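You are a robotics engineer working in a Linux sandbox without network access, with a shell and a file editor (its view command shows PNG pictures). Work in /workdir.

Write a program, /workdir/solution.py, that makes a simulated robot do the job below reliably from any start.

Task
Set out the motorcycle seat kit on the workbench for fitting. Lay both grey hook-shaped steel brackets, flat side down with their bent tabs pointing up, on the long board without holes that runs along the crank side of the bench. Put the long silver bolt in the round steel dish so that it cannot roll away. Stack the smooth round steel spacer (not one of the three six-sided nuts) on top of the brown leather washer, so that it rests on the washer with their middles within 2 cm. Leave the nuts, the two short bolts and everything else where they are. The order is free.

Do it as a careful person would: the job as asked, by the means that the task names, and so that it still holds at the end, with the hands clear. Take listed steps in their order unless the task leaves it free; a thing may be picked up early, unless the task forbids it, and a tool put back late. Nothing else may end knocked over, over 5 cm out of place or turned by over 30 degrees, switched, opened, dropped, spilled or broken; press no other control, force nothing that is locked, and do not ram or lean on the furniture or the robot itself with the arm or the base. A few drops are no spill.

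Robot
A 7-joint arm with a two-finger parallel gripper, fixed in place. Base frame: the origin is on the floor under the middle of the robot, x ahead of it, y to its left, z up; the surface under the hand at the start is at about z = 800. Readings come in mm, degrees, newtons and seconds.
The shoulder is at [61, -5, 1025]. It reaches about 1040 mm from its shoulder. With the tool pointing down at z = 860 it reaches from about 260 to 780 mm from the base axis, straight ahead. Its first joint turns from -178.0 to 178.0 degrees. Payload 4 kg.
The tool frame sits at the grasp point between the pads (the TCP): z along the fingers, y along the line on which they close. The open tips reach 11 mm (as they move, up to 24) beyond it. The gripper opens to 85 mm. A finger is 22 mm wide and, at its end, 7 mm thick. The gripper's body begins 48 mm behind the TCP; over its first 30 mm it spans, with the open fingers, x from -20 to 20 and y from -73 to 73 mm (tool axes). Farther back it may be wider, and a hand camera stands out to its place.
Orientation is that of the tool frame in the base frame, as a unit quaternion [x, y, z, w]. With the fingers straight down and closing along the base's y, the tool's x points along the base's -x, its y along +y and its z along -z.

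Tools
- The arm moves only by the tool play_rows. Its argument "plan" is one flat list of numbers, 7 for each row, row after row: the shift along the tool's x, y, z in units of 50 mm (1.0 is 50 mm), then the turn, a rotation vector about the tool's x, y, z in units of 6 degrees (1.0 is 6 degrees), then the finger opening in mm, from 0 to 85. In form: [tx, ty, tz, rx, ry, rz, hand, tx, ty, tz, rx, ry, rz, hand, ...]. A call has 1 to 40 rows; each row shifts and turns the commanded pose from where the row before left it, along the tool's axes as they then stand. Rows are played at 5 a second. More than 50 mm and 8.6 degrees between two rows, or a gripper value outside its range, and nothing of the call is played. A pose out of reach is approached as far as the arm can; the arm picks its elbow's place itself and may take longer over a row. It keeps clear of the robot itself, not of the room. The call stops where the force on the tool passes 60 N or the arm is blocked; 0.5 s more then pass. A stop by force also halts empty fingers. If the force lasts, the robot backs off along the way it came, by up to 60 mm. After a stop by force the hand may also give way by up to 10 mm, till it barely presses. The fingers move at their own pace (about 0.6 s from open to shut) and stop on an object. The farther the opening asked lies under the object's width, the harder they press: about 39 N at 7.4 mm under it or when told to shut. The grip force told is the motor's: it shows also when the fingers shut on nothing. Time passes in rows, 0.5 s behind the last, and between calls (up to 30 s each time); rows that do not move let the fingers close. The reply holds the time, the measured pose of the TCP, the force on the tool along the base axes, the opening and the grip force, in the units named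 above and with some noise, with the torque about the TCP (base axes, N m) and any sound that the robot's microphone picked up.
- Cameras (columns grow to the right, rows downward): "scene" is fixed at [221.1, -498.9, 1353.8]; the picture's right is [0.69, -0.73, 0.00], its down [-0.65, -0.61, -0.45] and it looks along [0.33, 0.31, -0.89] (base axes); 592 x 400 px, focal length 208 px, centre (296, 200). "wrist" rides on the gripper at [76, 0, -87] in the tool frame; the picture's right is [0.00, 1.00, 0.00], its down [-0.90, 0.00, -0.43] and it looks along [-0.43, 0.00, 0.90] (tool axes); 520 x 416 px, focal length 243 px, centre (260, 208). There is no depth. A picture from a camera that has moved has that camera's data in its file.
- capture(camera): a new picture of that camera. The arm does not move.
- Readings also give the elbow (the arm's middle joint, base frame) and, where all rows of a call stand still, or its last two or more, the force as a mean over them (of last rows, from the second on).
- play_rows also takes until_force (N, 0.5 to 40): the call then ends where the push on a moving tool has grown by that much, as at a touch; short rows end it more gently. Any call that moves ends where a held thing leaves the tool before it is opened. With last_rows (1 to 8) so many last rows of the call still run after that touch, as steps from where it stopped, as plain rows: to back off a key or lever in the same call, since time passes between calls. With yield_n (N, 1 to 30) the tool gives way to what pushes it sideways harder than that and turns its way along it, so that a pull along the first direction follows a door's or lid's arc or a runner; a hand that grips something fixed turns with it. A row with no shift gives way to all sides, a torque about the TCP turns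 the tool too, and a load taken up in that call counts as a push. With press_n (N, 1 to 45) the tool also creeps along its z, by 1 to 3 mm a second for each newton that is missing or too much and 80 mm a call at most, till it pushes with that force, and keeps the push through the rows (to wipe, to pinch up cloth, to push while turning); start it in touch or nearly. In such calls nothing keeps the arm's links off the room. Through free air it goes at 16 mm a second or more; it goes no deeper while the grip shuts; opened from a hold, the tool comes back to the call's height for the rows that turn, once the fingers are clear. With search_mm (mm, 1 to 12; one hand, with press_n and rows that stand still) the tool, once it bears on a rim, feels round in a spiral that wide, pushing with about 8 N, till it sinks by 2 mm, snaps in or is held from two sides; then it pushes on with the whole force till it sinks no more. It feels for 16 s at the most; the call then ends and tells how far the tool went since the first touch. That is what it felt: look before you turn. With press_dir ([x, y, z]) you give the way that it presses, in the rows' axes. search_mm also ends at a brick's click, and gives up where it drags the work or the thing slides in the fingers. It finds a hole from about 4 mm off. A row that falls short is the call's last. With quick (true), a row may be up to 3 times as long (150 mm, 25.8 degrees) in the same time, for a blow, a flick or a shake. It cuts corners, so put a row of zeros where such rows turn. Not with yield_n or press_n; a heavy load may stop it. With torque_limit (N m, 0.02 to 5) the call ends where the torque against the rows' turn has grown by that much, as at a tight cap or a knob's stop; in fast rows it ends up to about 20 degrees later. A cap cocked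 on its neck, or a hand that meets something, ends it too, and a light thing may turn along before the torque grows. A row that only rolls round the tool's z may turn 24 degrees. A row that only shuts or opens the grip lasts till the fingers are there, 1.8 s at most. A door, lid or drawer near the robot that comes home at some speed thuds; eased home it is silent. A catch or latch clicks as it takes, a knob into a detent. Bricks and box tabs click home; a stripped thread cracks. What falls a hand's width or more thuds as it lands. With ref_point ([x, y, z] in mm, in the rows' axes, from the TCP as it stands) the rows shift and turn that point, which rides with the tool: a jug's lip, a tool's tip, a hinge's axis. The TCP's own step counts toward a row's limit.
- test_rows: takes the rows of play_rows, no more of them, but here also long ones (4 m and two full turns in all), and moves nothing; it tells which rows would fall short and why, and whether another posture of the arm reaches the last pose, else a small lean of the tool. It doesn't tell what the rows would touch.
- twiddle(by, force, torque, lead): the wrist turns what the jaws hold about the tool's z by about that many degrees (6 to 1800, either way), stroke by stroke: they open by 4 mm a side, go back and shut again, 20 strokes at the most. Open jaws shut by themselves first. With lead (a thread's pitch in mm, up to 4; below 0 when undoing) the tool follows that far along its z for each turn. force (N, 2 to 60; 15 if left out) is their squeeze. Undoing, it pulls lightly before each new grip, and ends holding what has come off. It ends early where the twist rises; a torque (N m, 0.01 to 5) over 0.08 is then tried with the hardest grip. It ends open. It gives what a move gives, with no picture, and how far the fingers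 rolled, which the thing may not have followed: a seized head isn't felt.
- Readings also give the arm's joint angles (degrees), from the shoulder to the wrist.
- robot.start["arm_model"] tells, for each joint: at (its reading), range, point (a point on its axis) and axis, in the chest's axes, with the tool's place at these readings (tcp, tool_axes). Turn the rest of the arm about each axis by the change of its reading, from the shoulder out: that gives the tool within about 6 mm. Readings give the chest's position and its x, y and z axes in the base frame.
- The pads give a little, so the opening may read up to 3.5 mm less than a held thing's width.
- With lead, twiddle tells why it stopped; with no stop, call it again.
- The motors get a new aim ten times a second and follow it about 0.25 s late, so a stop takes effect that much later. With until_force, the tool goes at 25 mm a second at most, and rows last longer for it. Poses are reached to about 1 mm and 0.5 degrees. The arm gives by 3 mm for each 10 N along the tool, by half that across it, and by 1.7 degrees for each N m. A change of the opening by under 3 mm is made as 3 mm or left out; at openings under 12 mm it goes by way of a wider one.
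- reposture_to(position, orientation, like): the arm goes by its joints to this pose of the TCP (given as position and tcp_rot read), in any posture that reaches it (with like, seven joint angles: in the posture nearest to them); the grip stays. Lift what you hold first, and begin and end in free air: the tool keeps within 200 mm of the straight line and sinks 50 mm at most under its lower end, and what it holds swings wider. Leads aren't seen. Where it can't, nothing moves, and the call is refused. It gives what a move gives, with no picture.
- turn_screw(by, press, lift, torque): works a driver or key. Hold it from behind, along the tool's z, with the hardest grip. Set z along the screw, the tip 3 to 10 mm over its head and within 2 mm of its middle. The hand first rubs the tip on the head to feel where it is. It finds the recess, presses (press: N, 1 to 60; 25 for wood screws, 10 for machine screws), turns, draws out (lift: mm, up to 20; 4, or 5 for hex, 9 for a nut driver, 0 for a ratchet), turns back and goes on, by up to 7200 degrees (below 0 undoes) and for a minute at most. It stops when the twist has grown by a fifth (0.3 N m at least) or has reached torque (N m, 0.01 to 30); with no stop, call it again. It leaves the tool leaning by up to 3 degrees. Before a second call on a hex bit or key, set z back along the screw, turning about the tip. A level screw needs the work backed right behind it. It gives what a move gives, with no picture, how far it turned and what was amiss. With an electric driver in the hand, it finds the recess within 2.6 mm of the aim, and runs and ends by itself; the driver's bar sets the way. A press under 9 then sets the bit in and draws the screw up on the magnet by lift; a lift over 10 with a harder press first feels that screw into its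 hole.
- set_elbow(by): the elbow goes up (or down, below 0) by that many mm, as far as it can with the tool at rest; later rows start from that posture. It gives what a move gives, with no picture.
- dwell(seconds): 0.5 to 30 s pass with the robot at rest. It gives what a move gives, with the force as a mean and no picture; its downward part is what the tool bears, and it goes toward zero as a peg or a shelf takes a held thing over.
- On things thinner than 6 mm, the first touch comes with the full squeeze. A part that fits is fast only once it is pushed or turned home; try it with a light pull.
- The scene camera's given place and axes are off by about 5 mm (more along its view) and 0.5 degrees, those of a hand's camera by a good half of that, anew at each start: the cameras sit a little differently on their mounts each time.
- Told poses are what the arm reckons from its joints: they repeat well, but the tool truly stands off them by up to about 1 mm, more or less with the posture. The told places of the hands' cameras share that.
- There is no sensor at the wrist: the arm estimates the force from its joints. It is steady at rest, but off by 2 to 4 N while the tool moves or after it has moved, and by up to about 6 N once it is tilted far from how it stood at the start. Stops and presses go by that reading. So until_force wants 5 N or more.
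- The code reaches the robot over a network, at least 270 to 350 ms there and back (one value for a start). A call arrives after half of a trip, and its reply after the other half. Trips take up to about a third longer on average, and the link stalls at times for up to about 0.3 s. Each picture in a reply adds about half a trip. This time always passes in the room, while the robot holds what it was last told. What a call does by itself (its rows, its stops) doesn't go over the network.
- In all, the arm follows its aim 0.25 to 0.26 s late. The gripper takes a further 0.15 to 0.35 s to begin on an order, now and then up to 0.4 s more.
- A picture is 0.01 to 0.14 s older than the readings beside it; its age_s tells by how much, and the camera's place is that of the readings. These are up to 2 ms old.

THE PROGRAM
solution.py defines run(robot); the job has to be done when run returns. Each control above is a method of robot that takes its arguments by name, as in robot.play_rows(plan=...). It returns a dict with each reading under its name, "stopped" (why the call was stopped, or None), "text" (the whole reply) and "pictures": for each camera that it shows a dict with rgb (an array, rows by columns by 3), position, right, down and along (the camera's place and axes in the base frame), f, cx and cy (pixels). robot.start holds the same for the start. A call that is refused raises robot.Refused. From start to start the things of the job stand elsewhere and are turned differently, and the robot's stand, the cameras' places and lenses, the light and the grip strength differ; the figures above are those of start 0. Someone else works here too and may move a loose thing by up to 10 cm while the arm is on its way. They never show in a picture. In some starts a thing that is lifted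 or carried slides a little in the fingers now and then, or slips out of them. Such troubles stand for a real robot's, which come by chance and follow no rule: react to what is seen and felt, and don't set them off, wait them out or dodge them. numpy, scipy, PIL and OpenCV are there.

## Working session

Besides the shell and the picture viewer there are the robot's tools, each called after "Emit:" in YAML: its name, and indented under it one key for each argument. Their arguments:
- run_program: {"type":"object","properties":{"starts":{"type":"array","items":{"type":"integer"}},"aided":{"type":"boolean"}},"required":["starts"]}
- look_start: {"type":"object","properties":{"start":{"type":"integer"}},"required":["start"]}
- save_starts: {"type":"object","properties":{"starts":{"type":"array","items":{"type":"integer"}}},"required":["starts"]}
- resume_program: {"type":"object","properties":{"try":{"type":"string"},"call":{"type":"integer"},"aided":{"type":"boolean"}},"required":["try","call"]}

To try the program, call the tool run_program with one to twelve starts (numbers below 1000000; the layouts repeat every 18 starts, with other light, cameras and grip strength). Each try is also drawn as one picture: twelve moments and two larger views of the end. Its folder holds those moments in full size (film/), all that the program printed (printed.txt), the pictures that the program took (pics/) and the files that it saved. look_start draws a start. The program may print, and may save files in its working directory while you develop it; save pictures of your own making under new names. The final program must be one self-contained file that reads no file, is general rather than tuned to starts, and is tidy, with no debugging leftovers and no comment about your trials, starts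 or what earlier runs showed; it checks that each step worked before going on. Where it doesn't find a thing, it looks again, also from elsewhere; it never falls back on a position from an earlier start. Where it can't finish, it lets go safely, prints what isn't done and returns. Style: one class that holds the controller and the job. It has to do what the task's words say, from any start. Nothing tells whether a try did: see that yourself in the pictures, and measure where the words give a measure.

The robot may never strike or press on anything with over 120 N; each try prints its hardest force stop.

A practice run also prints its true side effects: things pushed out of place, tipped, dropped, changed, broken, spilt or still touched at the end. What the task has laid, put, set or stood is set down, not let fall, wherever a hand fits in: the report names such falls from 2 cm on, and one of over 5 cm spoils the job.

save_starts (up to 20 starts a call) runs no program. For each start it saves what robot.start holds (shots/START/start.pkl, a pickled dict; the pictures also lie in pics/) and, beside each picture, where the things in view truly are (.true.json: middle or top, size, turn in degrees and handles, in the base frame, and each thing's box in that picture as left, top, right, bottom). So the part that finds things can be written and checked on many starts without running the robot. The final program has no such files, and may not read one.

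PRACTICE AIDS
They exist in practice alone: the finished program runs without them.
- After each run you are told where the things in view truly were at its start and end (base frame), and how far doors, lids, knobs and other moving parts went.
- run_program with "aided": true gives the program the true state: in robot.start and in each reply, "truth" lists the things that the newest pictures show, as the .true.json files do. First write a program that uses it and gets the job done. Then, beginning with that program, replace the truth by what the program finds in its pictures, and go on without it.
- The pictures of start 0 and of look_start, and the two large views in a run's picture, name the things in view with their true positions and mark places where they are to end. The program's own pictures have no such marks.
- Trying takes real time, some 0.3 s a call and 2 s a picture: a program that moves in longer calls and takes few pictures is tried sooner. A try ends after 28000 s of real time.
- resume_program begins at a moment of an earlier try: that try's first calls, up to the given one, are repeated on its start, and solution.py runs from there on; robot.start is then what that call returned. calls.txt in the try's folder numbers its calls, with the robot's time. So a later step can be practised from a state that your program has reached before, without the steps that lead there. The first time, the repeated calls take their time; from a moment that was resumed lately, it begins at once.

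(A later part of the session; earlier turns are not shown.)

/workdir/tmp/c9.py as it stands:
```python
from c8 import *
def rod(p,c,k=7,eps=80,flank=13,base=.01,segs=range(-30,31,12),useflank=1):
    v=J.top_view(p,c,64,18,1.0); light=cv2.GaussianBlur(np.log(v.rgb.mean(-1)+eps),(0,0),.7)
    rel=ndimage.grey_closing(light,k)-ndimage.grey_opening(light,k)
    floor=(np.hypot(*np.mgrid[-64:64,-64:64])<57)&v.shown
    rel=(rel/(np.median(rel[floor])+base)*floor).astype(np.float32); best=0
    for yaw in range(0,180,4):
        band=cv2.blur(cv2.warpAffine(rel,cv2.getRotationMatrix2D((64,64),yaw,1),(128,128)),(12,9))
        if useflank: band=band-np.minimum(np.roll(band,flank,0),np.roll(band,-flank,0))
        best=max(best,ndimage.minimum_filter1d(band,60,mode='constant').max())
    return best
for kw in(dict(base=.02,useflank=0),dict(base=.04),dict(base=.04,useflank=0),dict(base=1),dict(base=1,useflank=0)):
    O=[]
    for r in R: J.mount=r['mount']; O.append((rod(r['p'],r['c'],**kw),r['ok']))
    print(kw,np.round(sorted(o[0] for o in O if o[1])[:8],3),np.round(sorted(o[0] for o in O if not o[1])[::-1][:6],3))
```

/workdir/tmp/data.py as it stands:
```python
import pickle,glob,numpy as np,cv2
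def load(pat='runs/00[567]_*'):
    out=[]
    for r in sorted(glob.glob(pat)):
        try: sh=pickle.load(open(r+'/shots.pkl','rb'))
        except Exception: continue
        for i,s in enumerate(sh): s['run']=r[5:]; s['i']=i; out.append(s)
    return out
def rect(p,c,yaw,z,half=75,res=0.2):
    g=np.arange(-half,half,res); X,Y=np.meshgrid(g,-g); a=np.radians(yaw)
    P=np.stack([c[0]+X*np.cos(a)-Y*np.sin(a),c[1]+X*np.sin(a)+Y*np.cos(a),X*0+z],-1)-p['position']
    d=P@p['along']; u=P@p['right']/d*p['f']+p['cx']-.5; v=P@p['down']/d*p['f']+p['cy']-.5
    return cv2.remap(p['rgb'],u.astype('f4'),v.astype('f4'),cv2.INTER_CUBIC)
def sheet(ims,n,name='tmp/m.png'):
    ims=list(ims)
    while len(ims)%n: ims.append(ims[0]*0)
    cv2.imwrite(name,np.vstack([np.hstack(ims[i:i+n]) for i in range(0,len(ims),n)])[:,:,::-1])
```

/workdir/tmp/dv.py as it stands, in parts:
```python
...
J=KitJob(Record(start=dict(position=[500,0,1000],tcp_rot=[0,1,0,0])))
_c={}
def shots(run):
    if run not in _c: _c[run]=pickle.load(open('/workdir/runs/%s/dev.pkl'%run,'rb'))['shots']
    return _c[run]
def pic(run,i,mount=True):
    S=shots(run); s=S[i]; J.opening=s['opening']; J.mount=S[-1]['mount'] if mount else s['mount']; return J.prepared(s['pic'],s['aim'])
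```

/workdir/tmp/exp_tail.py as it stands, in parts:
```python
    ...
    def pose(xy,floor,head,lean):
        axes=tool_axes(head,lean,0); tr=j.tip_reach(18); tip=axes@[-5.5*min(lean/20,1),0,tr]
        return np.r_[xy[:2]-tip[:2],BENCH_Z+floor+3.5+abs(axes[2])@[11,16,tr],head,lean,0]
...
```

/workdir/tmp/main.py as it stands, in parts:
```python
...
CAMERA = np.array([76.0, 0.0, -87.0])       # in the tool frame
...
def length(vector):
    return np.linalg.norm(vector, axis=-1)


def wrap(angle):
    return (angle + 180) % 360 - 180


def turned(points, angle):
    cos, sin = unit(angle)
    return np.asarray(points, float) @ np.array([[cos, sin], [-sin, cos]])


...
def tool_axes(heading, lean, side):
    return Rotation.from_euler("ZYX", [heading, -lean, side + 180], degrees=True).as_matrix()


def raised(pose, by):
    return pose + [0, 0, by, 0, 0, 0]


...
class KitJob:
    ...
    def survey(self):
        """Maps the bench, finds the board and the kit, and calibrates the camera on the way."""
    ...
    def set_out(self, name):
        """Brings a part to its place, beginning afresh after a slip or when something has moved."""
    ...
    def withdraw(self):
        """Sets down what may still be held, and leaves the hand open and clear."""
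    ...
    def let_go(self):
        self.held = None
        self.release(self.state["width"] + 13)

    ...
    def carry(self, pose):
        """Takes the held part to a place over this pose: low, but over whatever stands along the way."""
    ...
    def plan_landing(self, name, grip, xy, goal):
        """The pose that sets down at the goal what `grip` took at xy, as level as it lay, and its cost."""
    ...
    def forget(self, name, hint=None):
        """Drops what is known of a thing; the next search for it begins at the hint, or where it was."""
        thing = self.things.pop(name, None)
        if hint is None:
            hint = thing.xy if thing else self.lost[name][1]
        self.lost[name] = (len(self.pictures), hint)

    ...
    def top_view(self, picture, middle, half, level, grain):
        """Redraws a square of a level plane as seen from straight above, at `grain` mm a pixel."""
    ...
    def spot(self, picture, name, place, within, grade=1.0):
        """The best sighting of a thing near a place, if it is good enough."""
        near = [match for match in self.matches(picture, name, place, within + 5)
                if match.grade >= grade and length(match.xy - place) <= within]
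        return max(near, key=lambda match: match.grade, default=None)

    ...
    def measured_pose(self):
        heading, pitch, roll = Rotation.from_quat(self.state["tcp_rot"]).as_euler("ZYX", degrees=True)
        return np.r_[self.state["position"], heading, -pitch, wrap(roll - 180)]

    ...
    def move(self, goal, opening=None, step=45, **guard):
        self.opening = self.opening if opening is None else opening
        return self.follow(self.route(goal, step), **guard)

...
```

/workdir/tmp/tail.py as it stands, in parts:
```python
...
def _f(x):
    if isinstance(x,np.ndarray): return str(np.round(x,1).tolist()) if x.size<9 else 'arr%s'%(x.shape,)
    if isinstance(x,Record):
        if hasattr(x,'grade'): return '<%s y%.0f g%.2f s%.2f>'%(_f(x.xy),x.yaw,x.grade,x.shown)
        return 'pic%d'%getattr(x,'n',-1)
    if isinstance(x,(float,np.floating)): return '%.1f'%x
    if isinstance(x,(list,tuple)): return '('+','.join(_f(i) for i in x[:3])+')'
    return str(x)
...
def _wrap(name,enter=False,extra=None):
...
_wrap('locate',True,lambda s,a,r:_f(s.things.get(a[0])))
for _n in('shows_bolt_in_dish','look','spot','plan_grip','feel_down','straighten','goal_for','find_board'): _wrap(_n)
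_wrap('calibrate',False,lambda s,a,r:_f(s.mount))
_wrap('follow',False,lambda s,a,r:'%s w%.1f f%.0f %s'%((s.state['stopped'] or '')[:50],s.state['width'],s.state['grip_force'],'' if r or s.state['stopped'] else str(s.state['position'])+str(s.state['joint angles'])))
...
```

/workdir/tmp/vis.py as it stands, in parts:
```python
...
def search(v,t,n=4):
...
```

```bash
cd /workdir && cat tmp/dv.py && cat > tmp/d1.py <<'E'
import sys,pickle,numpy as np
sys.path.insert(0,'tmp')
from main import *
for run in sys.argv[1:]:
    d=pickle.load(open(f'runs/{run}/dev.pkl','rb'))
    out=[]
    for i,s in enumerate(d['shots']):
        p=s['pic']; pose=s['pose']; ax=tool_axes(*pose[3:])
        camax=np.array([p['right'],p['down'],p['along']]).T
        e=np.array(p['position'])-(pose[:3]+ax@CAMERA)
        # angle
        R=ax.T@camax
        if i==0: R0=R; e0=ax.T@e
        rv=Rotation.from_matrix(ax@R@R0.T@ax.T).as_rotvec(degrees=True)
        out.append((i,np.round(e-ax@e0,1),np.round(rv,2)))
    if len(sys.argv)==2:
        for o in out: print(*o)
    else:
        print(run,' '.join('%.1f'%np.linalg.norm(o[1]) for o in out), 'maxang %.2f'%max(np.linalg.norm(o[2]) for o in out))
E
python3 tmp/d1.py 023_start64; python3 tmp/d1.py $(ls runs | grep -E '^(017|023)_')
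```

```text
import sys,pickle,glob; sys.path.insert(0,'/workdir/tmp')
from main import *
from data import sheet
cv2.setNumThreads(1)
J=KitJob(Record(start=dict(position=[500,0,1000],tcp_rot=[0,1,0,0])))
_c={}
def shots(run):
    if run not in _c: _c[run]=pickle.load(open('/workdir/runs/%s/dev.pkl'%run,'rb'))['shots']
    return _c[run]
def pic(run,i,mount=True):
    S=shots(run); s=S[i]; J.opening=s['opening']; J.mount=S[-1]['mount'] if mount else s['mount']; return J.prepared(s['pic'],s['aim'])
0 [-0.  0.  0.] [ 0. -0. -0.]
1 [ 0.8 -0.   0.3] [-0.01  0.05  0.06]
2 [ 1.3 -0.3 -0.3] [ 0.17 -0.21  0.13]
3 [0.7 0.1 1.2] [ 0.22 -0.11 -0.06]
4 [ 0.4 -0.4 -0.5] [ 0.08 -0.33  0.21]
5 [ 0.1 -1.3  2.9] [ 0.44 -0.28  0.04]
6 [ 0.9 -1.2 -2.1] [ 0.38 -0.5   0.1 ]
7 [1.7 0.9 1.5] [ 0.34 -0.42 -0.04]
8 [1.8 0.5 1.1] [ 0.33 -0.23  0.1 ]
9 [1.8 0.6 0.6] [ 0.12 -0.22  0.06]
10 [1.7 0.9 3. ] [ 0.46 -0.29  0.05]
11 [1.7 0.5 0.7] [ 0.44 -0.42 -0.07]
12 [1.6 0.9 0.7] [ 0.18 -0.29 -0.01]
13 [2. 2. 1.] [ 0.12 -0.4   0.  ]
14 [1.7 1.3 1.4] [ 0.18 -0.38  0.4 ]
15 [ 2.6 -0.8 -0.2] [ 0.47 -0.31  0.  ]
16 [ 2.2 -0.2  2.5] [ 0.31 -0.28 -0.01]
17 [ 2.7 -1.3  0.1] [ 0.45 -0.52 -0.09]
18 [1.6 0.5 3.1] [ 0.13 -0.34  0.13]
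19 [ 2.8 -0.1  2.9] [ 0.29 -0.23 -0.06]
20 [1.6 0.7 3.1] [ 0.03 -0.12  0.22]
21 [2.5 0.5 3.9] [ 0.36 -0.39  0.09]
22 [1.4 0.8 0.6] [-0.46 -1.05  0.14]
23 [ 0.7 -1.1  0.8] [ 0.32  0.06 -0.17]
24 [ 0.1 -0.4  1.1] [ 0.16 -0.04  0.26]
25 [ 0.5 -0.3  0.5] [ 0.38 -0.2   0.21]
26 [ 1.  -0.7  0.8] [ 0.2   0.09 -0.11]
27 [1.1 0.7 0.9] [ 0.01  0.15 -0.24]
28 [ 1.  -0.7  0.5] [ 0.11 -0.05 -0.15]
29 [1.6 0.1 0.4] [0.17 0.22 0.13]
30 [ 1.5 -0.2  1.4] [ 0.1  -0.07  0.14]
017_start48 0.0 1.0 0.9 0.7 1.1 0.9 1.1 1.3 1.3 0.9 0.9 1.1 0.8 0.5 1.3 1.3 1.6 0.9 1.0 1.4 0.9 1.7 1.9 1.6 2.6 1.7 1.8 maxang 0.43
017_start49 0.0 0.9 1.0 1.0 2.2 1.4 2.5 2.0 1.7 2.4 2.5 1.7 2.1 1.9 1.5 2.2 1.4 2.1 2.6 3.2 3.0 2.4 2.8 2.8 2.3 2.1 2.3 2.6 1.9 maxang 0.51
017_start50 0.0 0.3 0.5 0.9 0.7 0.5 1.2 0.5 1.2 0.8 0.4 1.0 1.0 1.5 1.7 1.7 1.8 1.6 1.0 0.8 2.2 1.8 1.6 1.5 2.7 2.5 maxang 0.45
017_start51 0.0 0.5 0.7 0.3 0.6 1.7 0.9 1.5 0.8 2.0 2.0 1.3 1.2 1.4 0.7 0.9 0.5 2.5 1.2 1.9 2.0 2.4 1.2 1.6 2.5 2.4 1.4 1.2 2.5 1.9 maxang 0.59
017_start52 0.0 0.6 1.8 0.9 0.7 1.0 0.7 1.7 2.0 1.2 1.3 0.7 0.9 1.0 1.0 0.8 0.6 0.4 0.6 1.4 1.4 1.8 1.5 0.9 1.8 1.4 1.1 2.7 2.3 maxang 0.63
017_start53 0.0 1.3 2.4 0.4 1.0 1.4 2.5 1.7 1.2 1.4 0.6 1.8 0.7 1.8 1.8 2.4 2.3 1.7 1.7 2.0 2.6 1.7 1.5 1.7 1.5 2.3 maxang 0.41
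017_start54 0.0 0.9 0.9 0.6 1.3 0.7 1.6 0.9 1.6 1.7 0.9 0.8 1.2 1.1 1.0 1.5 0.8 1.5 1.2 1.5 0.9 0.9 0.5 0.8 1.1 0.6 0.7 2.1 maxang 0.32
017_start55 0.0 1.6 1.2 0.6 0.8 1.0 0.8 1.2 2.0 0.5 1.6 0.8 1.5 1.8 1.6 2.3 1.6 1.6 1.7 1.2 0.5 0.5 1.1 1.5 2.9 2.4 1.4 1.3 maxang 0.58
017_start56 0.0 0.5 1.3 1.7 0.9 0.3 1.4 1.5 1.8 1.8 0.5 1.3 1.2 0.9 0.9 1.2 1.7 1.0 0.5 1.3 1.6 1.3 2.6 2.9 2.3 1.3 maxang 0.45
017_start57 0.0 0.4 1.3 1.8 0.7 1.7 2.8 1.1 1.6 1.9 1.2 3.1 1.4 0.2 1.7 1.1 1.7 1.7 1.1 0.8 2.5 2.7 2.3 2.0 1.4 2.0 1.8 2.1 maxang 0.57
017_start58 0.0 0.6 1.5 2.3 0.6 1.8 1.8 2.3 1.1 1.6 1.4 0.9 1.5 1.0 1.8 1.3 2.4 1.4 1.1 0.9 1.0 1.4 0.5 1.8 1.3 1.3 2.0 2.1 1.6 1.9 1.0 2.2 2.3 1.6 2.4 maxang 0.71
017_start59 0.0 0.9 0.5 1.3 1.8 0.6 0.6 0.8 0.8 1.3 1.3 1.4 1.6 0.9 1.0 1.1 2.0 1.1 1.3 1.6 1.5 1.5 2.2 1.9 2.0 1.3 2.0 2.5 maxang 0.66
023_start55 0.0 0.8 1.7 1.3 0.8 1.0 1.4 1.9 2.1 1.9 1.9 1.1 2.2 1.8 2.2 1.5 1.2 1.6 1.0 0.4 1.4 2.0 2.1 0.8 1.9 1.5 maxang 0.49
023_start58 0.0 0.8 2.1 1.2 0.7 2.1 1.3 1.5 1.6 1.6 1.5 1.1 1.5 1.2 1.2 0.9 1.8 1.1 1.4 1.8 1.1 1.6 0.8 2.2 2.4 2.1 1.2 1.9 1.2 0.9 1.6 0.7 0.4 1.0 1.0 0.6 0.8 0.5 0.6 1.1 1.4 0.9 1.3 1.4 1.0 1.0 1.8 0.5 0.6 maxang 0.54
023_start60 0.0 0.9 1.5 1.5 0.6 1.8 1.3 1.8 1.5 1.4 1.4 1.8 1.1 1.3 0.5 1.8 0.3 0.7 1.1 1.3 1.2 1.5 0.7 1.3 0.8 1.2 1.2 maxang 0.50
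023_start61 0.0 1.2 2.3 0.7 1.1 0.2 0.7 1.6 1.0 0.7 1.0 1.3 2.1 1.2 1.4 1.8 0.6 0.9 0.8 0.4 0.9 2.0 1.0 0.7 2.9 maxang 0.48
023_start62 0.0 1.1 1.3 1.2 1.9 0.3 1.4 0.5 2.0 0.7 2.2 1.0 0.9 1.1 1.3 0.9 1.6 0.3 1.9 1.1 1.2 1.3 0.9 0.3 1.6 0.7 1.5 1.2 1.2 0.2 maxang 0.50
023_start63 0.0 1.1 1.4 1.0 1.2 1.8 1.8 1.8 1.0 2.0 2.0 1.0 1.0 0.2 1.2 1.9 0.8 1.7 1.6 1.1 1.7 1.7 2.4 1.2 2.0 1.3 0.8 1.8 1.8 maxang 0.48
023_start64 0.0 0.9 1.4 1.4 0.8 3.2 2.6 2.4 2.2 2.0 3.6 1.9 2.0 3.0 2.6 2.7 3.3 3.0 3.5 4.0 3.6 4.7 1.7 1.5 1.2 0.8 1.5 1.6 1.3 1.7 2.1 maxang 1.15
023_start65 0.0 0.3 1.3 1.4 1.4 1.0 0.9 0.8 0.6 0.8 0.9 1.3 1.4 0.6 1.0 0.8 1.2 1.0 1.6 1.1 1.3 1.2 0.4 1.1 2.3 2.2 1.0 maxang 0.63
023_start69 0.0 1.1 0.6 1.2 1.2 1.0 1.3 1.0 1.8 1.6 1.5 1.0 1.3 1.6 0.6 0.8 1.2 1.4 1.6 1.4 0.9 1.4 0.7 1.7 1.0 0.8 1.6 maxang 0.71
023_start73 0.0 0.8 0.5 1.2 1.1 3.0 0.9 0.8 1.2 1.6 1.5 1.8 1.9 1.3 1.3 1.2 2.1 0.6 0.7 0.9 1.2 0.9 1.1 2.6 0.6 0.8 1.2 1.2 1.8 1.6 maxang 0.59
```

```bash
cd /workdir && cat > tmp/d2.py <<'E'
from dv import *
ims=[]
for run,i in (('023_start64',22),('023_start64',29),('023_start63',-2),('023_start65',-2)):
    S=shots(run); p=pic(run,i)
    d=[t for t in S[i]['seen'] if 'dish' in t['name']][0]
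    xy=np.array(d.get('middle') or d.get('top'))[:2]
    v=J.top_view(p,xy,110,30,0.5); ims.append(v.rgb.astype(np.uint8))
cv2.imwrite('/workdir/tmp/m.png',np.vstack([np.hstack(ims[:2]),np.hstack(ims[2:])])[...,::-1])
print(S[-2]['seen'][:3])
E
cd tmp && python3 d2.py; cat c6.py | head -60; ls *.pkl
```

```text
import dv,re,os; from dv import *
from multiprocessing import Pool
def new(run):
    S=shots(run); out=[]
    for i,s in enumerate(S):
        T={t['name']:t for t in s['seen']}; e=np.array(s['pic']['position'])
        if 'steel parts dish' not in T or s['opening']<80 or not 980<e[2]<1060: continue
        c=np.array(T['steel parts dish']['centre'][:2])
        if length(c-e[:2])>75: continue
        b=s['truth'].get('long bolt'); inn=bool(b and length(np.array(b['centre'][:2])-c)<60)
        if not inn and any(length(np.array(x['truth']['long bolt']['centre'][:2])-c)<60 for x in S[max(i-3,0):i+3] if 'long bolt' in x['truth']): continue
        if sum(o['ok']==inn for o in out)>=8: continue
        p=pic(run,i); del p.wood,p.shown; out.append(dict(key=(run,i),ok=inn,p=p,c=c,mount=J.mount,b=b))
    dv._c.clear(); return out
if __name__=='__main__':
    runs=[os.path.basename(d) for p in sys.argv[2:] for d in sorted(glob.glob('/workdir/runs/%s_*'%p))]
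    with Pool(2) as P: R=sum(P.map(new,runs,1),[])
    pickle.dump(R,open('/workdir/tmp/%s.pkl'%sys.argv[1],'wb')); print(len(R))
ev_leather_washer.pkl
ev_left_seat_bracket.pkl
ev_long_bolt.pkl
ev_right_seat_bracket.pkl
ev_steel_parts_dish.pkl
ev_steel_spacer.pkl
rf_leath.pkl
rf_steel.pkl
rods.pklTraceback (most recent call last):
  File "/workdir/tmp/d2.py", line 6, in <module>
    xy=np.array(d.get('middle') or d.get('top'))[:2]
       ~~~~~~~~~~~~~~~~~~~~~~~~~~~~~~~~~~~~~~~~~^^^^
IndexError: too many indices for array: array is 0-dimensional, but 1 were indexed
```

View /workdir/tmp/m.png

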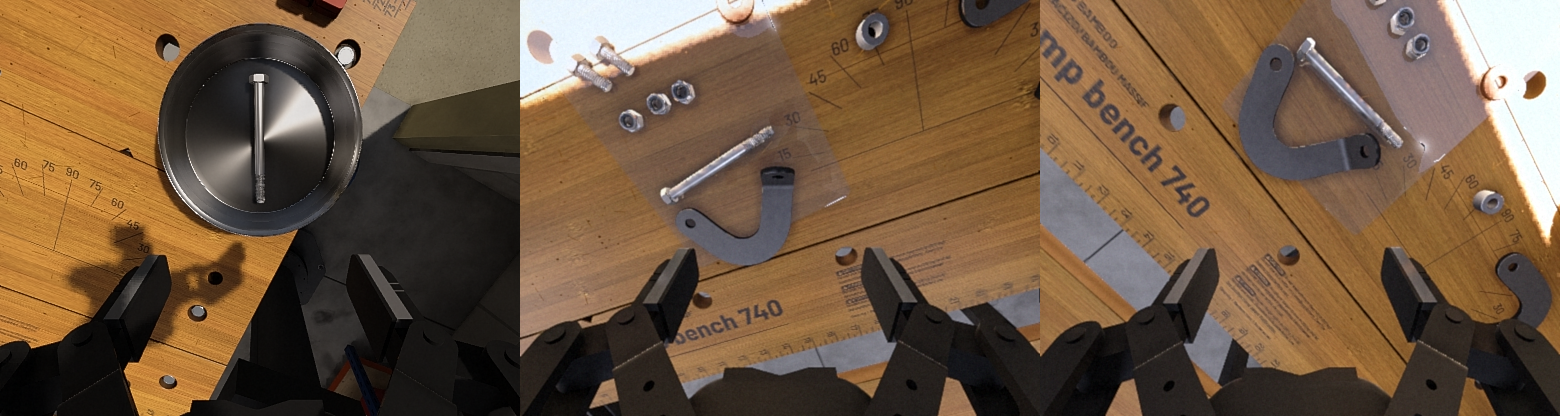

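```bash
cd /workdir/tmp && cat > d2.py <<'E'
from dv import *
ims=[]
for run,i in (('023_start64',21),('023_start64',22),('023_start64',29)):
    S=shots(run); p=pic(run,i)
    xy=np.array(S[i]['truth']['steel parts dish']['centre'][:2])
    v=J.top_view(p,xy,110,30,0.5); ims.append(v.rgb.astype(np.uint8))
    print(S[i]['truth']['long bolt'])
cv2.imwrite('/workdir/tmp/m.png',np.hstack(ims)[...,::-1])
E
python3 d2.py; cat c8.py | head -40
```

```text
{'name': 'long bolt', 'centre': [852.0, -94.0, 858.0], 'size': [15.0, 13.0, 100.0], 'yaw': -99.0, 'tilt': 92, 'foot_top_z': [849.0, 867.0]}
{'name': 'long bolt', 'centre': [846.0, -96.0, 837.0], 'size': [15.0, 13.0, 100.0], 'yaw': -123.0, 'tilt': 71, 'foot_top_z': [811.0, 863.0]}
{'name': 'long bolt', 'centre': [846.0, -96.0, 837.0], 'size': [15.0, 13.0, 100.0], 'yaw': -123.0, 'tilt': 71, 'foot_top_z': [811.0, 863.0]}
import dv; from dv import *
import os
if not os.path.exists('/workdir/tmp/dishes_old.pkl'):
    import ev2_old as O; L=[]
    for i,s in enumerate(O.S):
        t=s['tag']; T=s['truth']
        if t=='steel parts dish' or t=='long bolt' and T[t]['foot_top_z'][0]>806:
            J.mount=np.zeros(6); J.opening=OPEN; p=J.prepared(s['pic'],None); del p.wood,p.shown
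            c=np.array(T['steel parts dish']['centre'][:2]); m=J.spot(p,'dish',c,15,.5)
            L.append(dict(key=('old',i),ok=t=='long bolt',p=p,c=m.xy if m else c,mount=np.zeros(6)))
    pickle.dump(L,open('/workdir/tmp/dishes_old.pkl','wb'))
R=sum([pickle.load(open('/workdir/tmp/%s.pkl'%a,'rb')) for a in (sys.argv[1:] or ['dishes','dishes_old'])],[])
def rod(p,c,k=5,sig=.7,pct=20,flank=13,eps=30,lim=57):
    v=J.top_view(p,c,64,18,1.0); light=cv2.GaussianBlur(np.log(v.rgb.mean(-1)+eps),(0,0),sig)
    rel=ndimage.grey_closing(light,k)-ndimage.grey_opening(light,k)
    yy,xx=np.mgrid[:128,:128]-64; floor=(np.hypot(xx,yy)<lim)&v.shown
    rel=rel/(np.median(rel[floor])+.01)*floor; best=(-9,)
    for yaw in range(0,180,4):
        u=cv2.warpAffine(rel.astype(np.float32),cv2.getRotationMatrix2D((64,64),yaw,1),(128,128))
        band=cv2.blur(u,(12,9)); con=band-np.minimum(np.roll(band,flank,0),np.roll(band,-flank,0))
        s=np.min([np.roll(con,d,1) for d in(-30,-18,-6,6,18,30)],0)
        best=max(best,(float(s.max()),yaw))
    return best[0],v,rel
if __name__=='__main__':
  for kw in(dict(k=3),dict(k=7),dict(k=9),dict(k=7,eps=80),dict(k=5,sig=.4),dict(k=7,sig=1.0),dict(k=5)):
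    O=[]
    for r in R: J.mount=r['mount']; O.append((*rod(r['p'],r['c'],**kw),r))
    tp=sorted([o for o in O if o[3]['ok']],key=lambda o:o[0]); fp=sorted([o for o in O if not o[3]['ok']],key=lambda o:-o[0])
    print(kw,len(tp),np.round([o[0] for o in tp[:8]],2),len(fp),np.round([o[0] for o in fp[:6]],2))
  def im(o):
    a=np.ascontiguousarray(np.clip(o[1].rgb,0,255).astype(np.uint8)); cv2.putText(a,'%.2f %s:%d'%(o[0],o[3]['key'][0][-2:],o[3]['key'][1]),(2,12),0,.4,(0,255,0),1)
    return np.vstack([a,np.repeat(np.clip(o[2]*25,0,255).astype(np.uint8)[...,None],3,2)])
  cv2.imwrite('/workdir/tmp/m.png',np.hstack([im(o) for L in(tp,fp) for o in L[:6]])[...,::-1])
```

View /workdir/tmp/m.png

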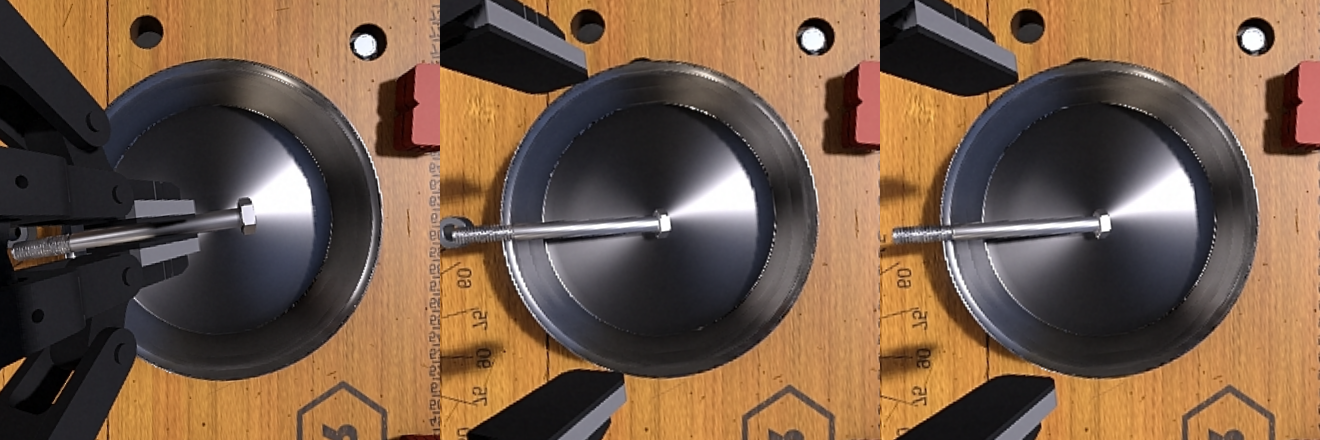

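```bash
cd /workdir && cat > tmp/d3.py <<'E'
import glob,re
n=0
for f in sorted(glob.glob('runs/*/log.txt')):
    L=open(f).read().split('\n'); name=None; n+=1
    for i,l in enumerate(L):
        m=re.search(r'> pick (\D+) \[',l)
        if m: name=m.group(1)
        if 'plan_grip' in l: g=re.findall(r'\(\[([-\d.]+), ([-\d.]+), ([-\d.]+)',l)
        if 'held thing left' in l or ('< deliver' in l and 'False' in l):
            print(f.split('/')[1],name,g,l.strip()[:90])
print(n)
E
python3 tmp/d3.py | cut -c1-170
```

```text
Traceback (most recent call last):
  File "/workdir/tmp/d3.py", line 10, in <module>
    print(f.split('/')[1],name,g,l.strip()[:90])
                               ^
NameError: name 'g' is not defined
```

```bash
cd /workdir && sed -i 's/^n=0/n=0; g=None/' tmp/d3.py && python3 tmp/d3.py | cut -c1-150 | grep -v '< deliver'; python3 tmp/d3.py | grep -c '< deliver'
```

```text
005_start0 None None go [ 371.3 -318.   869.9 -114.6    0.     0. ] 4 err [ 0.  -0.1  0.6] stopped in row 4: th
006_start13 None None go [294.3 391.1 875.9 -41.    0.    0. ] 28 err [ 317.2 -223.9   -4.2] stopped in row 12: 
006_start16 None None go [ 465.2 -460.   868.6  249.4    0.     0. ] 4 err [0.3 0.4 0.4] stopped in row 4: the h
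006_start16 None None go [378.4  83.2 875.6 -85.5   0.    0. ] 25 err [  93.8 -114.3   -2.1] stopped in row 18: 
006_start17 None None go [445.6  12.9 876.6 -31.6   0.    0. ] 19 err [-0.2  0.   0.3] stopped in row 19: the he
006_start7 None None go [ 455.1  -64.   876.8 -106.6    0.     0. ] 15 err [-0.6 -0.3  0.8] stopped in row 15: 
007_start13 None None go [329.4 195.9 877.3 -23.7   0.    0. ] 16 err [260.6 -63.5  -5.8] stopped in row 6: the 
007_start16 None None go [376.2 115.2 876.  -85.5   0.    0. ] 25 err [-0.3 -0.3  0.4] stopped in row 25: the he
008_start5 narrow bracket [] . follow [605.2, -435.6, 826.9, -110.6, 5.0, 0.0] = False stopped in row 1: the held thing
009_start18 wide bracket [] . follow [357.3, -345.0, 877.3, -111.0, 0.0, 0.0] = False stopped in row 6: the held thing
009_start18 wide bracket [] . follow [361.2, 93.7, 851.0, 12.1, 0.0, 0.0] = False stopped in row 4: the held thing lef
009_start19 narrow bracket [] . follow [606.6, -435.2, 826.9, -111.4, 5.0, 0.0] = False stopped in row 1: the held thing
009_start19 long bolt [] . follow [375.9, -595.9, 880.7, -62.1, 20.0, 0.0] = False stopped in row 8: the held thing
009_start19 long bolt [] . follow [361.4, -613.9, 880.1, -48.1, 5.0, -15.0] = False stopped in row 4: the held thin
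009_start21 narrow bracket [] . follow [705.7, 47.5, 853.9, -25.3, 0.0, 0.0] = False stopped in row 3: the held thing le
009_start22 wide bracket [] . follow [666.5, -51.1, 858.1, -36.9, 0.0, 0.0] = False stopped in row 1: the held thing l
010_start19 wide bracket [('382.0', '-508.4', '826.0')] . follow [386.1, -110.9, 852.0, -14.0, 0.0, 0.0] = False stopped in row 8: the held thing 
010_start19 wide bracket [('421.5', '-382.5', '826.0')] . follow [422.0, -382.7, 852.0, -22.7, 0.0, 0.0] = False stopped in row 4: the held thing 
010_start19 wide bracket [('421.9', '-383.1', '826.0')] . follow [396.3, -111.1, 852.0, -13.7, 0.0, 0.0] = False stopped in row 5: the held thing 
010_start25 narrow bracket [('604.1', '-433.4', '826.0')] . follow [604.9, -436.4, 826.0, -109.6, 5.0, 0.0] = False stopped in row 1: the held thing
010_start25 long bolt [('633.3', '-485.7', '829.2')] . follow [373.4, -592.3, 881.2, -62.1, 25.0, 0.0] = False stopped in row 1: the held thing
015_start41 narrow bracket [('603.7', '-433.1', '826.0')] . follow [606.0, -434.1, 826.0, -111.5, 5.0, 0.0] = False stopped in row 1: the held thing
015_start41 wide bracket [('388.4', '-441.4', '826.0')] . follow [365.8, -110.4, 852.0, -14.8, 0.0, 0.0] = False stopped in row 7: the held thing 
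015_start47 long bolt [('732.8', '136.0', '829.2')] . follow [838.2, -99.4, 881.2, -7.2, 25.0, 0.0] = False stopped in row 2: the held thing l
016_start41 long bolt [('631.8', '-482.1', '829.2')] . follow [376.8, -594.0, 881.2, -61.9, 20.0, 0.0] = False stopped in row 4: the held thing
017_start52 narrow bracket [('550.7', '-301.5', '826.0')] . follow [628.5, 37.4, 852.0, 6.5, 0.0, 0.0] = False stopped in row 17: the held thing lef
017_start55 narrow bracket [('602.4', '-436.2', '826.0')] . follow [605.1, -436.1, 826.0, -110.5, 5.0, 0.0] = False stopped in row 1: the held thing
017_start59 narrow bracket [('594.8', '-452.8', '827.6')] . follow [659.7, -121.8, 853.6, -9.0, 10.0, 0.0] = False stopped in row 5: the held thing 
023_start58 wide bracket [('661.7', '-53.1', '825.3')] . follow [285.0, -108.8, 851.3, -19.1, 0.0, 0.0] = False stopped in row 10: the held thing
023_start58 wide bracket [('487.1', '-128.6', '825.3')] . follow [487.1, -128.6, 851.3, 0.3, 0.0, 0.0] = False stopped in row 4: the held thing le
023_start58 wide bracket [('487.3', '-130.2', '825.3')] . follow [487.1, -130.1, 851.3, 0.5, 0.0, 0.0] = False stopped in row 4: the held thing le
023_start64 long bolt [('737.0', '143.1', '829.1')] . follow [854.9, -97.0, 850.1, -7.0, 30.0, 0.0] = False stopped in row 2: the held thing l
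023_start64 long bolt [('737.0', '143.1', '829.1')] . follow [854.9, -97.0, 830.1, -7.0, 30.0, 0.0] = False stopped in row 3: the held thing l
023_start73 narrow bracket [('597.6', '-450.3', '826.9')] . follow [599.3, -446.8, 852.9, -117.1, 10.0, 0.0] = False stopped in row 4: the held thin
023_start73 wide bracket [('381.5', '-508.8', '825.3')] . follow [383.7, -508.5, 877.3, -26.8, 0.0, 0.0] = False stopped in row 7: the held thing 
76
24
```

```bash
cd /workdir/tmp && cat > c6.py <<'E'
import dv,re,os; from dv import *
from multiprocessing import Pool
def new(run):
    try: S=shots(run)
    except Exception: return []
    out=[]
    for i,s in enumerate(S):
        T={t['name']:t for t in s['seen']}; e=np.array(s['pic']['position'])
        if 'steel parts dish' not in T or s['opening']<80 or not 980<e[2]<1060: continue
        c=np.array(T['steel parts dish']['centre'][:2])
        if length(c-e[:2])>75: continue
        b=s['truth'].get('long bolt'); inn=bool(b and length(np.array(b['centre'][:2])-c)<75)
        if not inn and any(length(np.array(x['truth']['long bolt']['centre'][:2])-c)<75 for x in S[max(i-3,0):i+3] if 'long bolt' in x['truth']): continue
        kind=0 if not inn else 2 if b['foot_top_z'][1]>842 else 1
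        if sum(o['ok']==kind for o in out)>=8: continue
        p=pic(run,i); del p.wood,p.shown; m=J.spot(p,'dish',c,15,.5); p.rgb=p.rgb.astype(np.uint8)
        out.append(dict(key=(run,i),ok=kind,p=p,c=m.xy if m else c,mount=J.mount,b=b))
    dv._c.clear(); return out
if __name__=='__main__':
    runs=[os.path.basename(os.path.dirname(d)) for p in sys.argv[2:] for d in sorted(glob.glob('/workdir/runs/%s_*/dev.pkl'%p))]
    with Pool(2) as P: R=sum(P.map(new,runs,1),[])
    pickle.dump(R,open('/workdir/tmp/%s.pkl'%sys.argv[1],'wb')); print(len(R),np.bincount([r['ok'] for r in R]))
E
python3 c6.py dishes '0*'; cat edit.py; cat build.sh; ls ../runs/*/dev.pkl | cut -d/ -f3 | tr '\n' ' '
```

```text
p='/workdir/tmp/main.py'; s=open(p).read()
def rep(a,b):
    global s
    assert s.count(a)==1,(a,s.count(a)); s=s.replace(a,b)
def between(a,b,new):
    global s
    assert s.count(a)==1,(a,s.count(a)); i=s.index(a); j=s.index(b,i+1); s=s[:i]+new+s[j:]
def save(): open(p,'w').write(s)
cd /workdir; cat tmp/main.py tmp/tail.py > solution.py; python3 -m py_compile solution.py && echo built
008_start5 008_start9 009_start18 009_start20 009_start22 009_start24 009_start28 009_start29 009_start30 009_start31 010_start19 010_start20 010_start22 010_start25 010_start26 015_start38 015_start39 015_start42 015_start43 015_start44 015_start47 016_start36 016_start37 016_start40 016_start41 016_start45 016_start46 017_start48 017_start49 017_start50 017_start51 017_start52 017_start53 017_start54 017_start55 017_start56 017_start57 017_start58 017_start59 023_start55 023_start58 023_start60 023_start61 023_start62 023_start63 023_start64 023_start65 023_start69 023_start73 multiprocessing.pool.RemoteTraceback: 
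"""
Traceback (most recent call last):
  File "/workdir/tmp/c6.py", line 8, in new
    T={t['name']:t for t in s['seen']}; e=np.array(s['pic']['position'])
                            ~^^^^^^^^
KeyError: 'seen'
"""

The above exception was the direct cause of the following exception:

Traceback (most recent call last):
  File "/workdir/tmp/c6.py", line 21, in <module>
    with Pool(2) as P: R=sum(P.map(new,runs,1),[])
                             ~~~~~^^^^^^^^^^^^
KeyError: 'seen'
```

View /workdir/tmp/m.png

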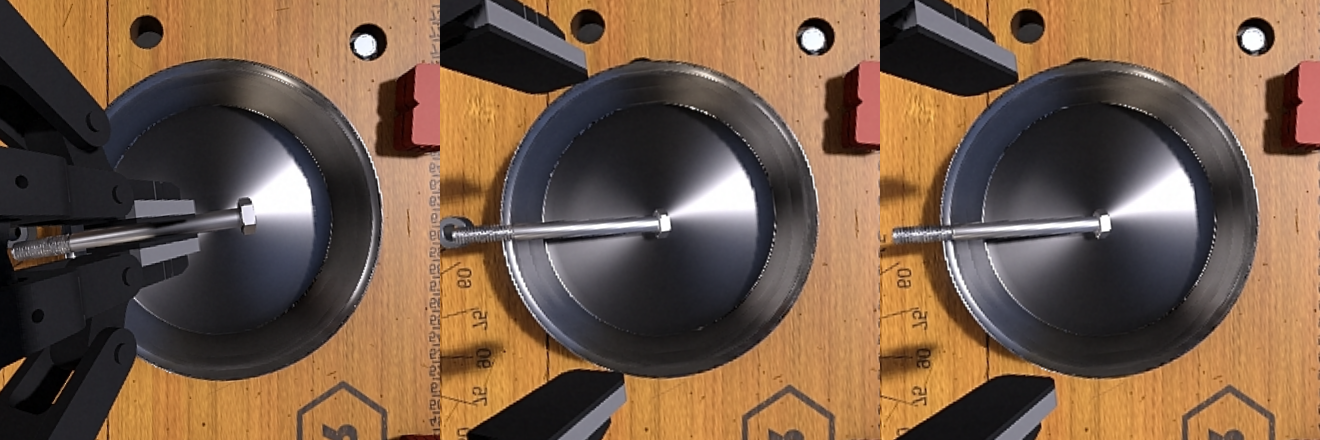

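```bash
cd /workdir/tmp && sed -i "s/^    out=\[\]$/    out=[]\n    if 'truth' not in S[0] or 'mount' not in S[0]: return []/" c6.py && python3 c6.py dishes '0*' 2>&1 | tail -3 && python3 c9.py dishes 2>&1 | tail
```

```text
133 [50 81  2]
Traceback (most recent call last):
  File "/workdir/tmp/c9.py", line 11, in <module>
    s=sorted(o[1].score for o in L); c=sorted(o[1].crossing for o in L)
  File "/workdir/tmp/c9.py", line 11, in <genexpr>
    s=sorted(o[1].score for o in L); c=sorted(o[1].crossing for o in L)
             ^^^^^^^^^^
AttributeError: 'NoneType' object has no attribute 'score'
```

```bash
cd /workdir/tmp && grep -n "bolt_in_dish\|def trim\|ARRIVED" main.py && sed -i "s/b=ns\['bolt_in_dish'\](J,r\['p'\],r\['c'\]);/b=ns['bolt_in_dish'](J,r['p'],r['c']) or Record(score=0,crossing=0,xy=r['c'],yaw=0);/" c9.py && python3 c9.py dishes 2>&1 | tail
```

```text
26:ARRIVED = 8.0                               # a pose counts as reached within this distance
267:            bolt = self.bolt_in_dish(picture, dish.xy)
756:    def bolt_in_dish(self, picture, dish):
880:    def trim(self):
883:        if length(measured[:3] - self.pose[:3]) < ARRIVED:
941:            return length(measured[:3] - self.pose[:3]) < ARRIVED
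0 50 score [0.   0.04 0.05 0.07 0.13 0.15] [0.94 0.94 0.97 1.02 1.17 1.34] cross [-0.47 -0.47 -0.45 -0.45 -0.44 -0.44] [0.21 0.25 0.25 0.29 0.38 1.28]
1 81 score [1.35 1.35 1.64 1.72 1.96 2.  ] [6.06 6.07 6.49 6.96 7.31 7.34] cross [-0.68 -0.43 -0.34 -0.26 -0.26 -0.24] [0.26 0.31 0.39 0.39 0.46 0.64]
2 2 score [6.7  6.92] [6.7  6.92] cross [5.18 6.28] [5.18 6.28]
('023_start64', 22) [-9.4 -2.1] 177 6.92 5.18 [811.0, 863.0]
('023_start64', 29) [-9.5 -2.4] 177 6.70 6.28 [811.0, 863.0]
```

View /workdir/tmp/m.png

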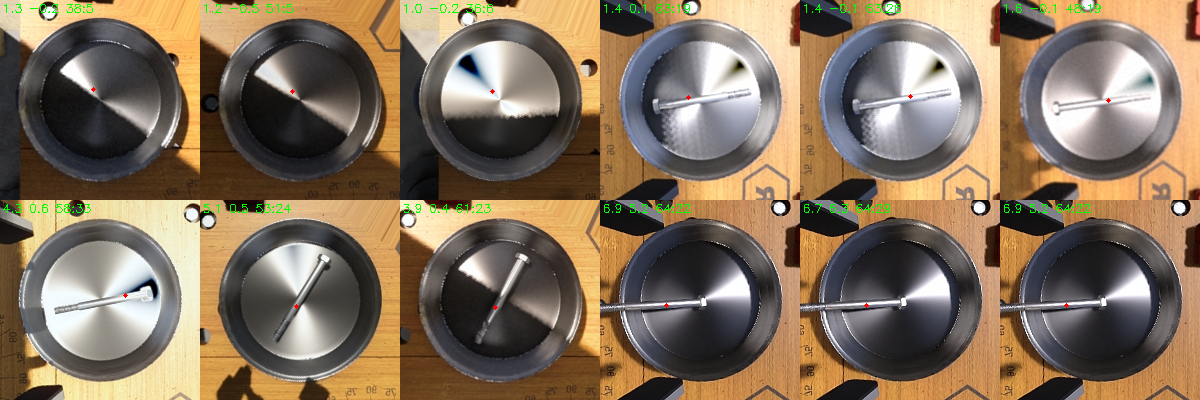

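```bash
cd /workdir/tmp && sed -i 's/leans=crossing > 1.7/leans=crossing > 1.0/' main.py && sed -i "s/'shows_bolt_in_dish'/'bolt_in_dish'/" tail.py && python3 - <<'E'
s=open('/workdir/tmp/tail.py').read()
s=s.replace("        return 'pic%d'%getattr","        if hasattr(x,'leans'): return '<%s y%.0f leans=%s %.1f %.1f>'%(_f(x.xy),x.yaw,x.leans,getattr(x,'score',0),getattr(x,'crossing',0))\n        return 'pic%d'%getattr")
s=s.replace("_wrap('calibrate'","_wrap('feel_down',False,lambda s,a,r:'off '+_f(np.r_[s.measured_pose()[:3]-s.pose[:3],wrap(s.measured_pose()[3:]-s.pose[3:])]))\n_wrap('calibrate'").replace("'plan_grip','feel_down',","'plan_grip',")
open('/workdir/tmp/tail.py','w').write(s)
E
cat > tail_lean.py <<'E'

_deliver=KitJob.deliver; _first=[True]
def _sab(self,goal):
    if not _first[0]: return _deliver(self,goal)
    _first[0]=False
    rng=np.random.default_rng(int(abs(goal[0]*1000)))
    landing,_=self.plan_landing('long bolt',self.held.grip,self.held.xy,goal)
    off=turned([-rng.uniform(28,55) if rng.random()<.75 else rng.uniform(28,50),rng.uniform(-22,22)],landing[3])
    landing[:2]+=off; print('offset',off.round())
    self.carry(landing); self.move(raised(landing,33),step=5)
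    self.forget('long bolt',self.pose[:2].copy()); self.let_go(); return False
KitJob.deliver=_sab
def _run(self):
    self.survey(); print('RESULT',self.set_out('long bolt')); self.withdraw()
KitJob.run=_run
E
cd /workdir && cat tmp/main.py tmp/tail.py tmp/tail_lean.py > solution.py && python3 -m py_compile solution.py && echo ok
```

```text
ok
```

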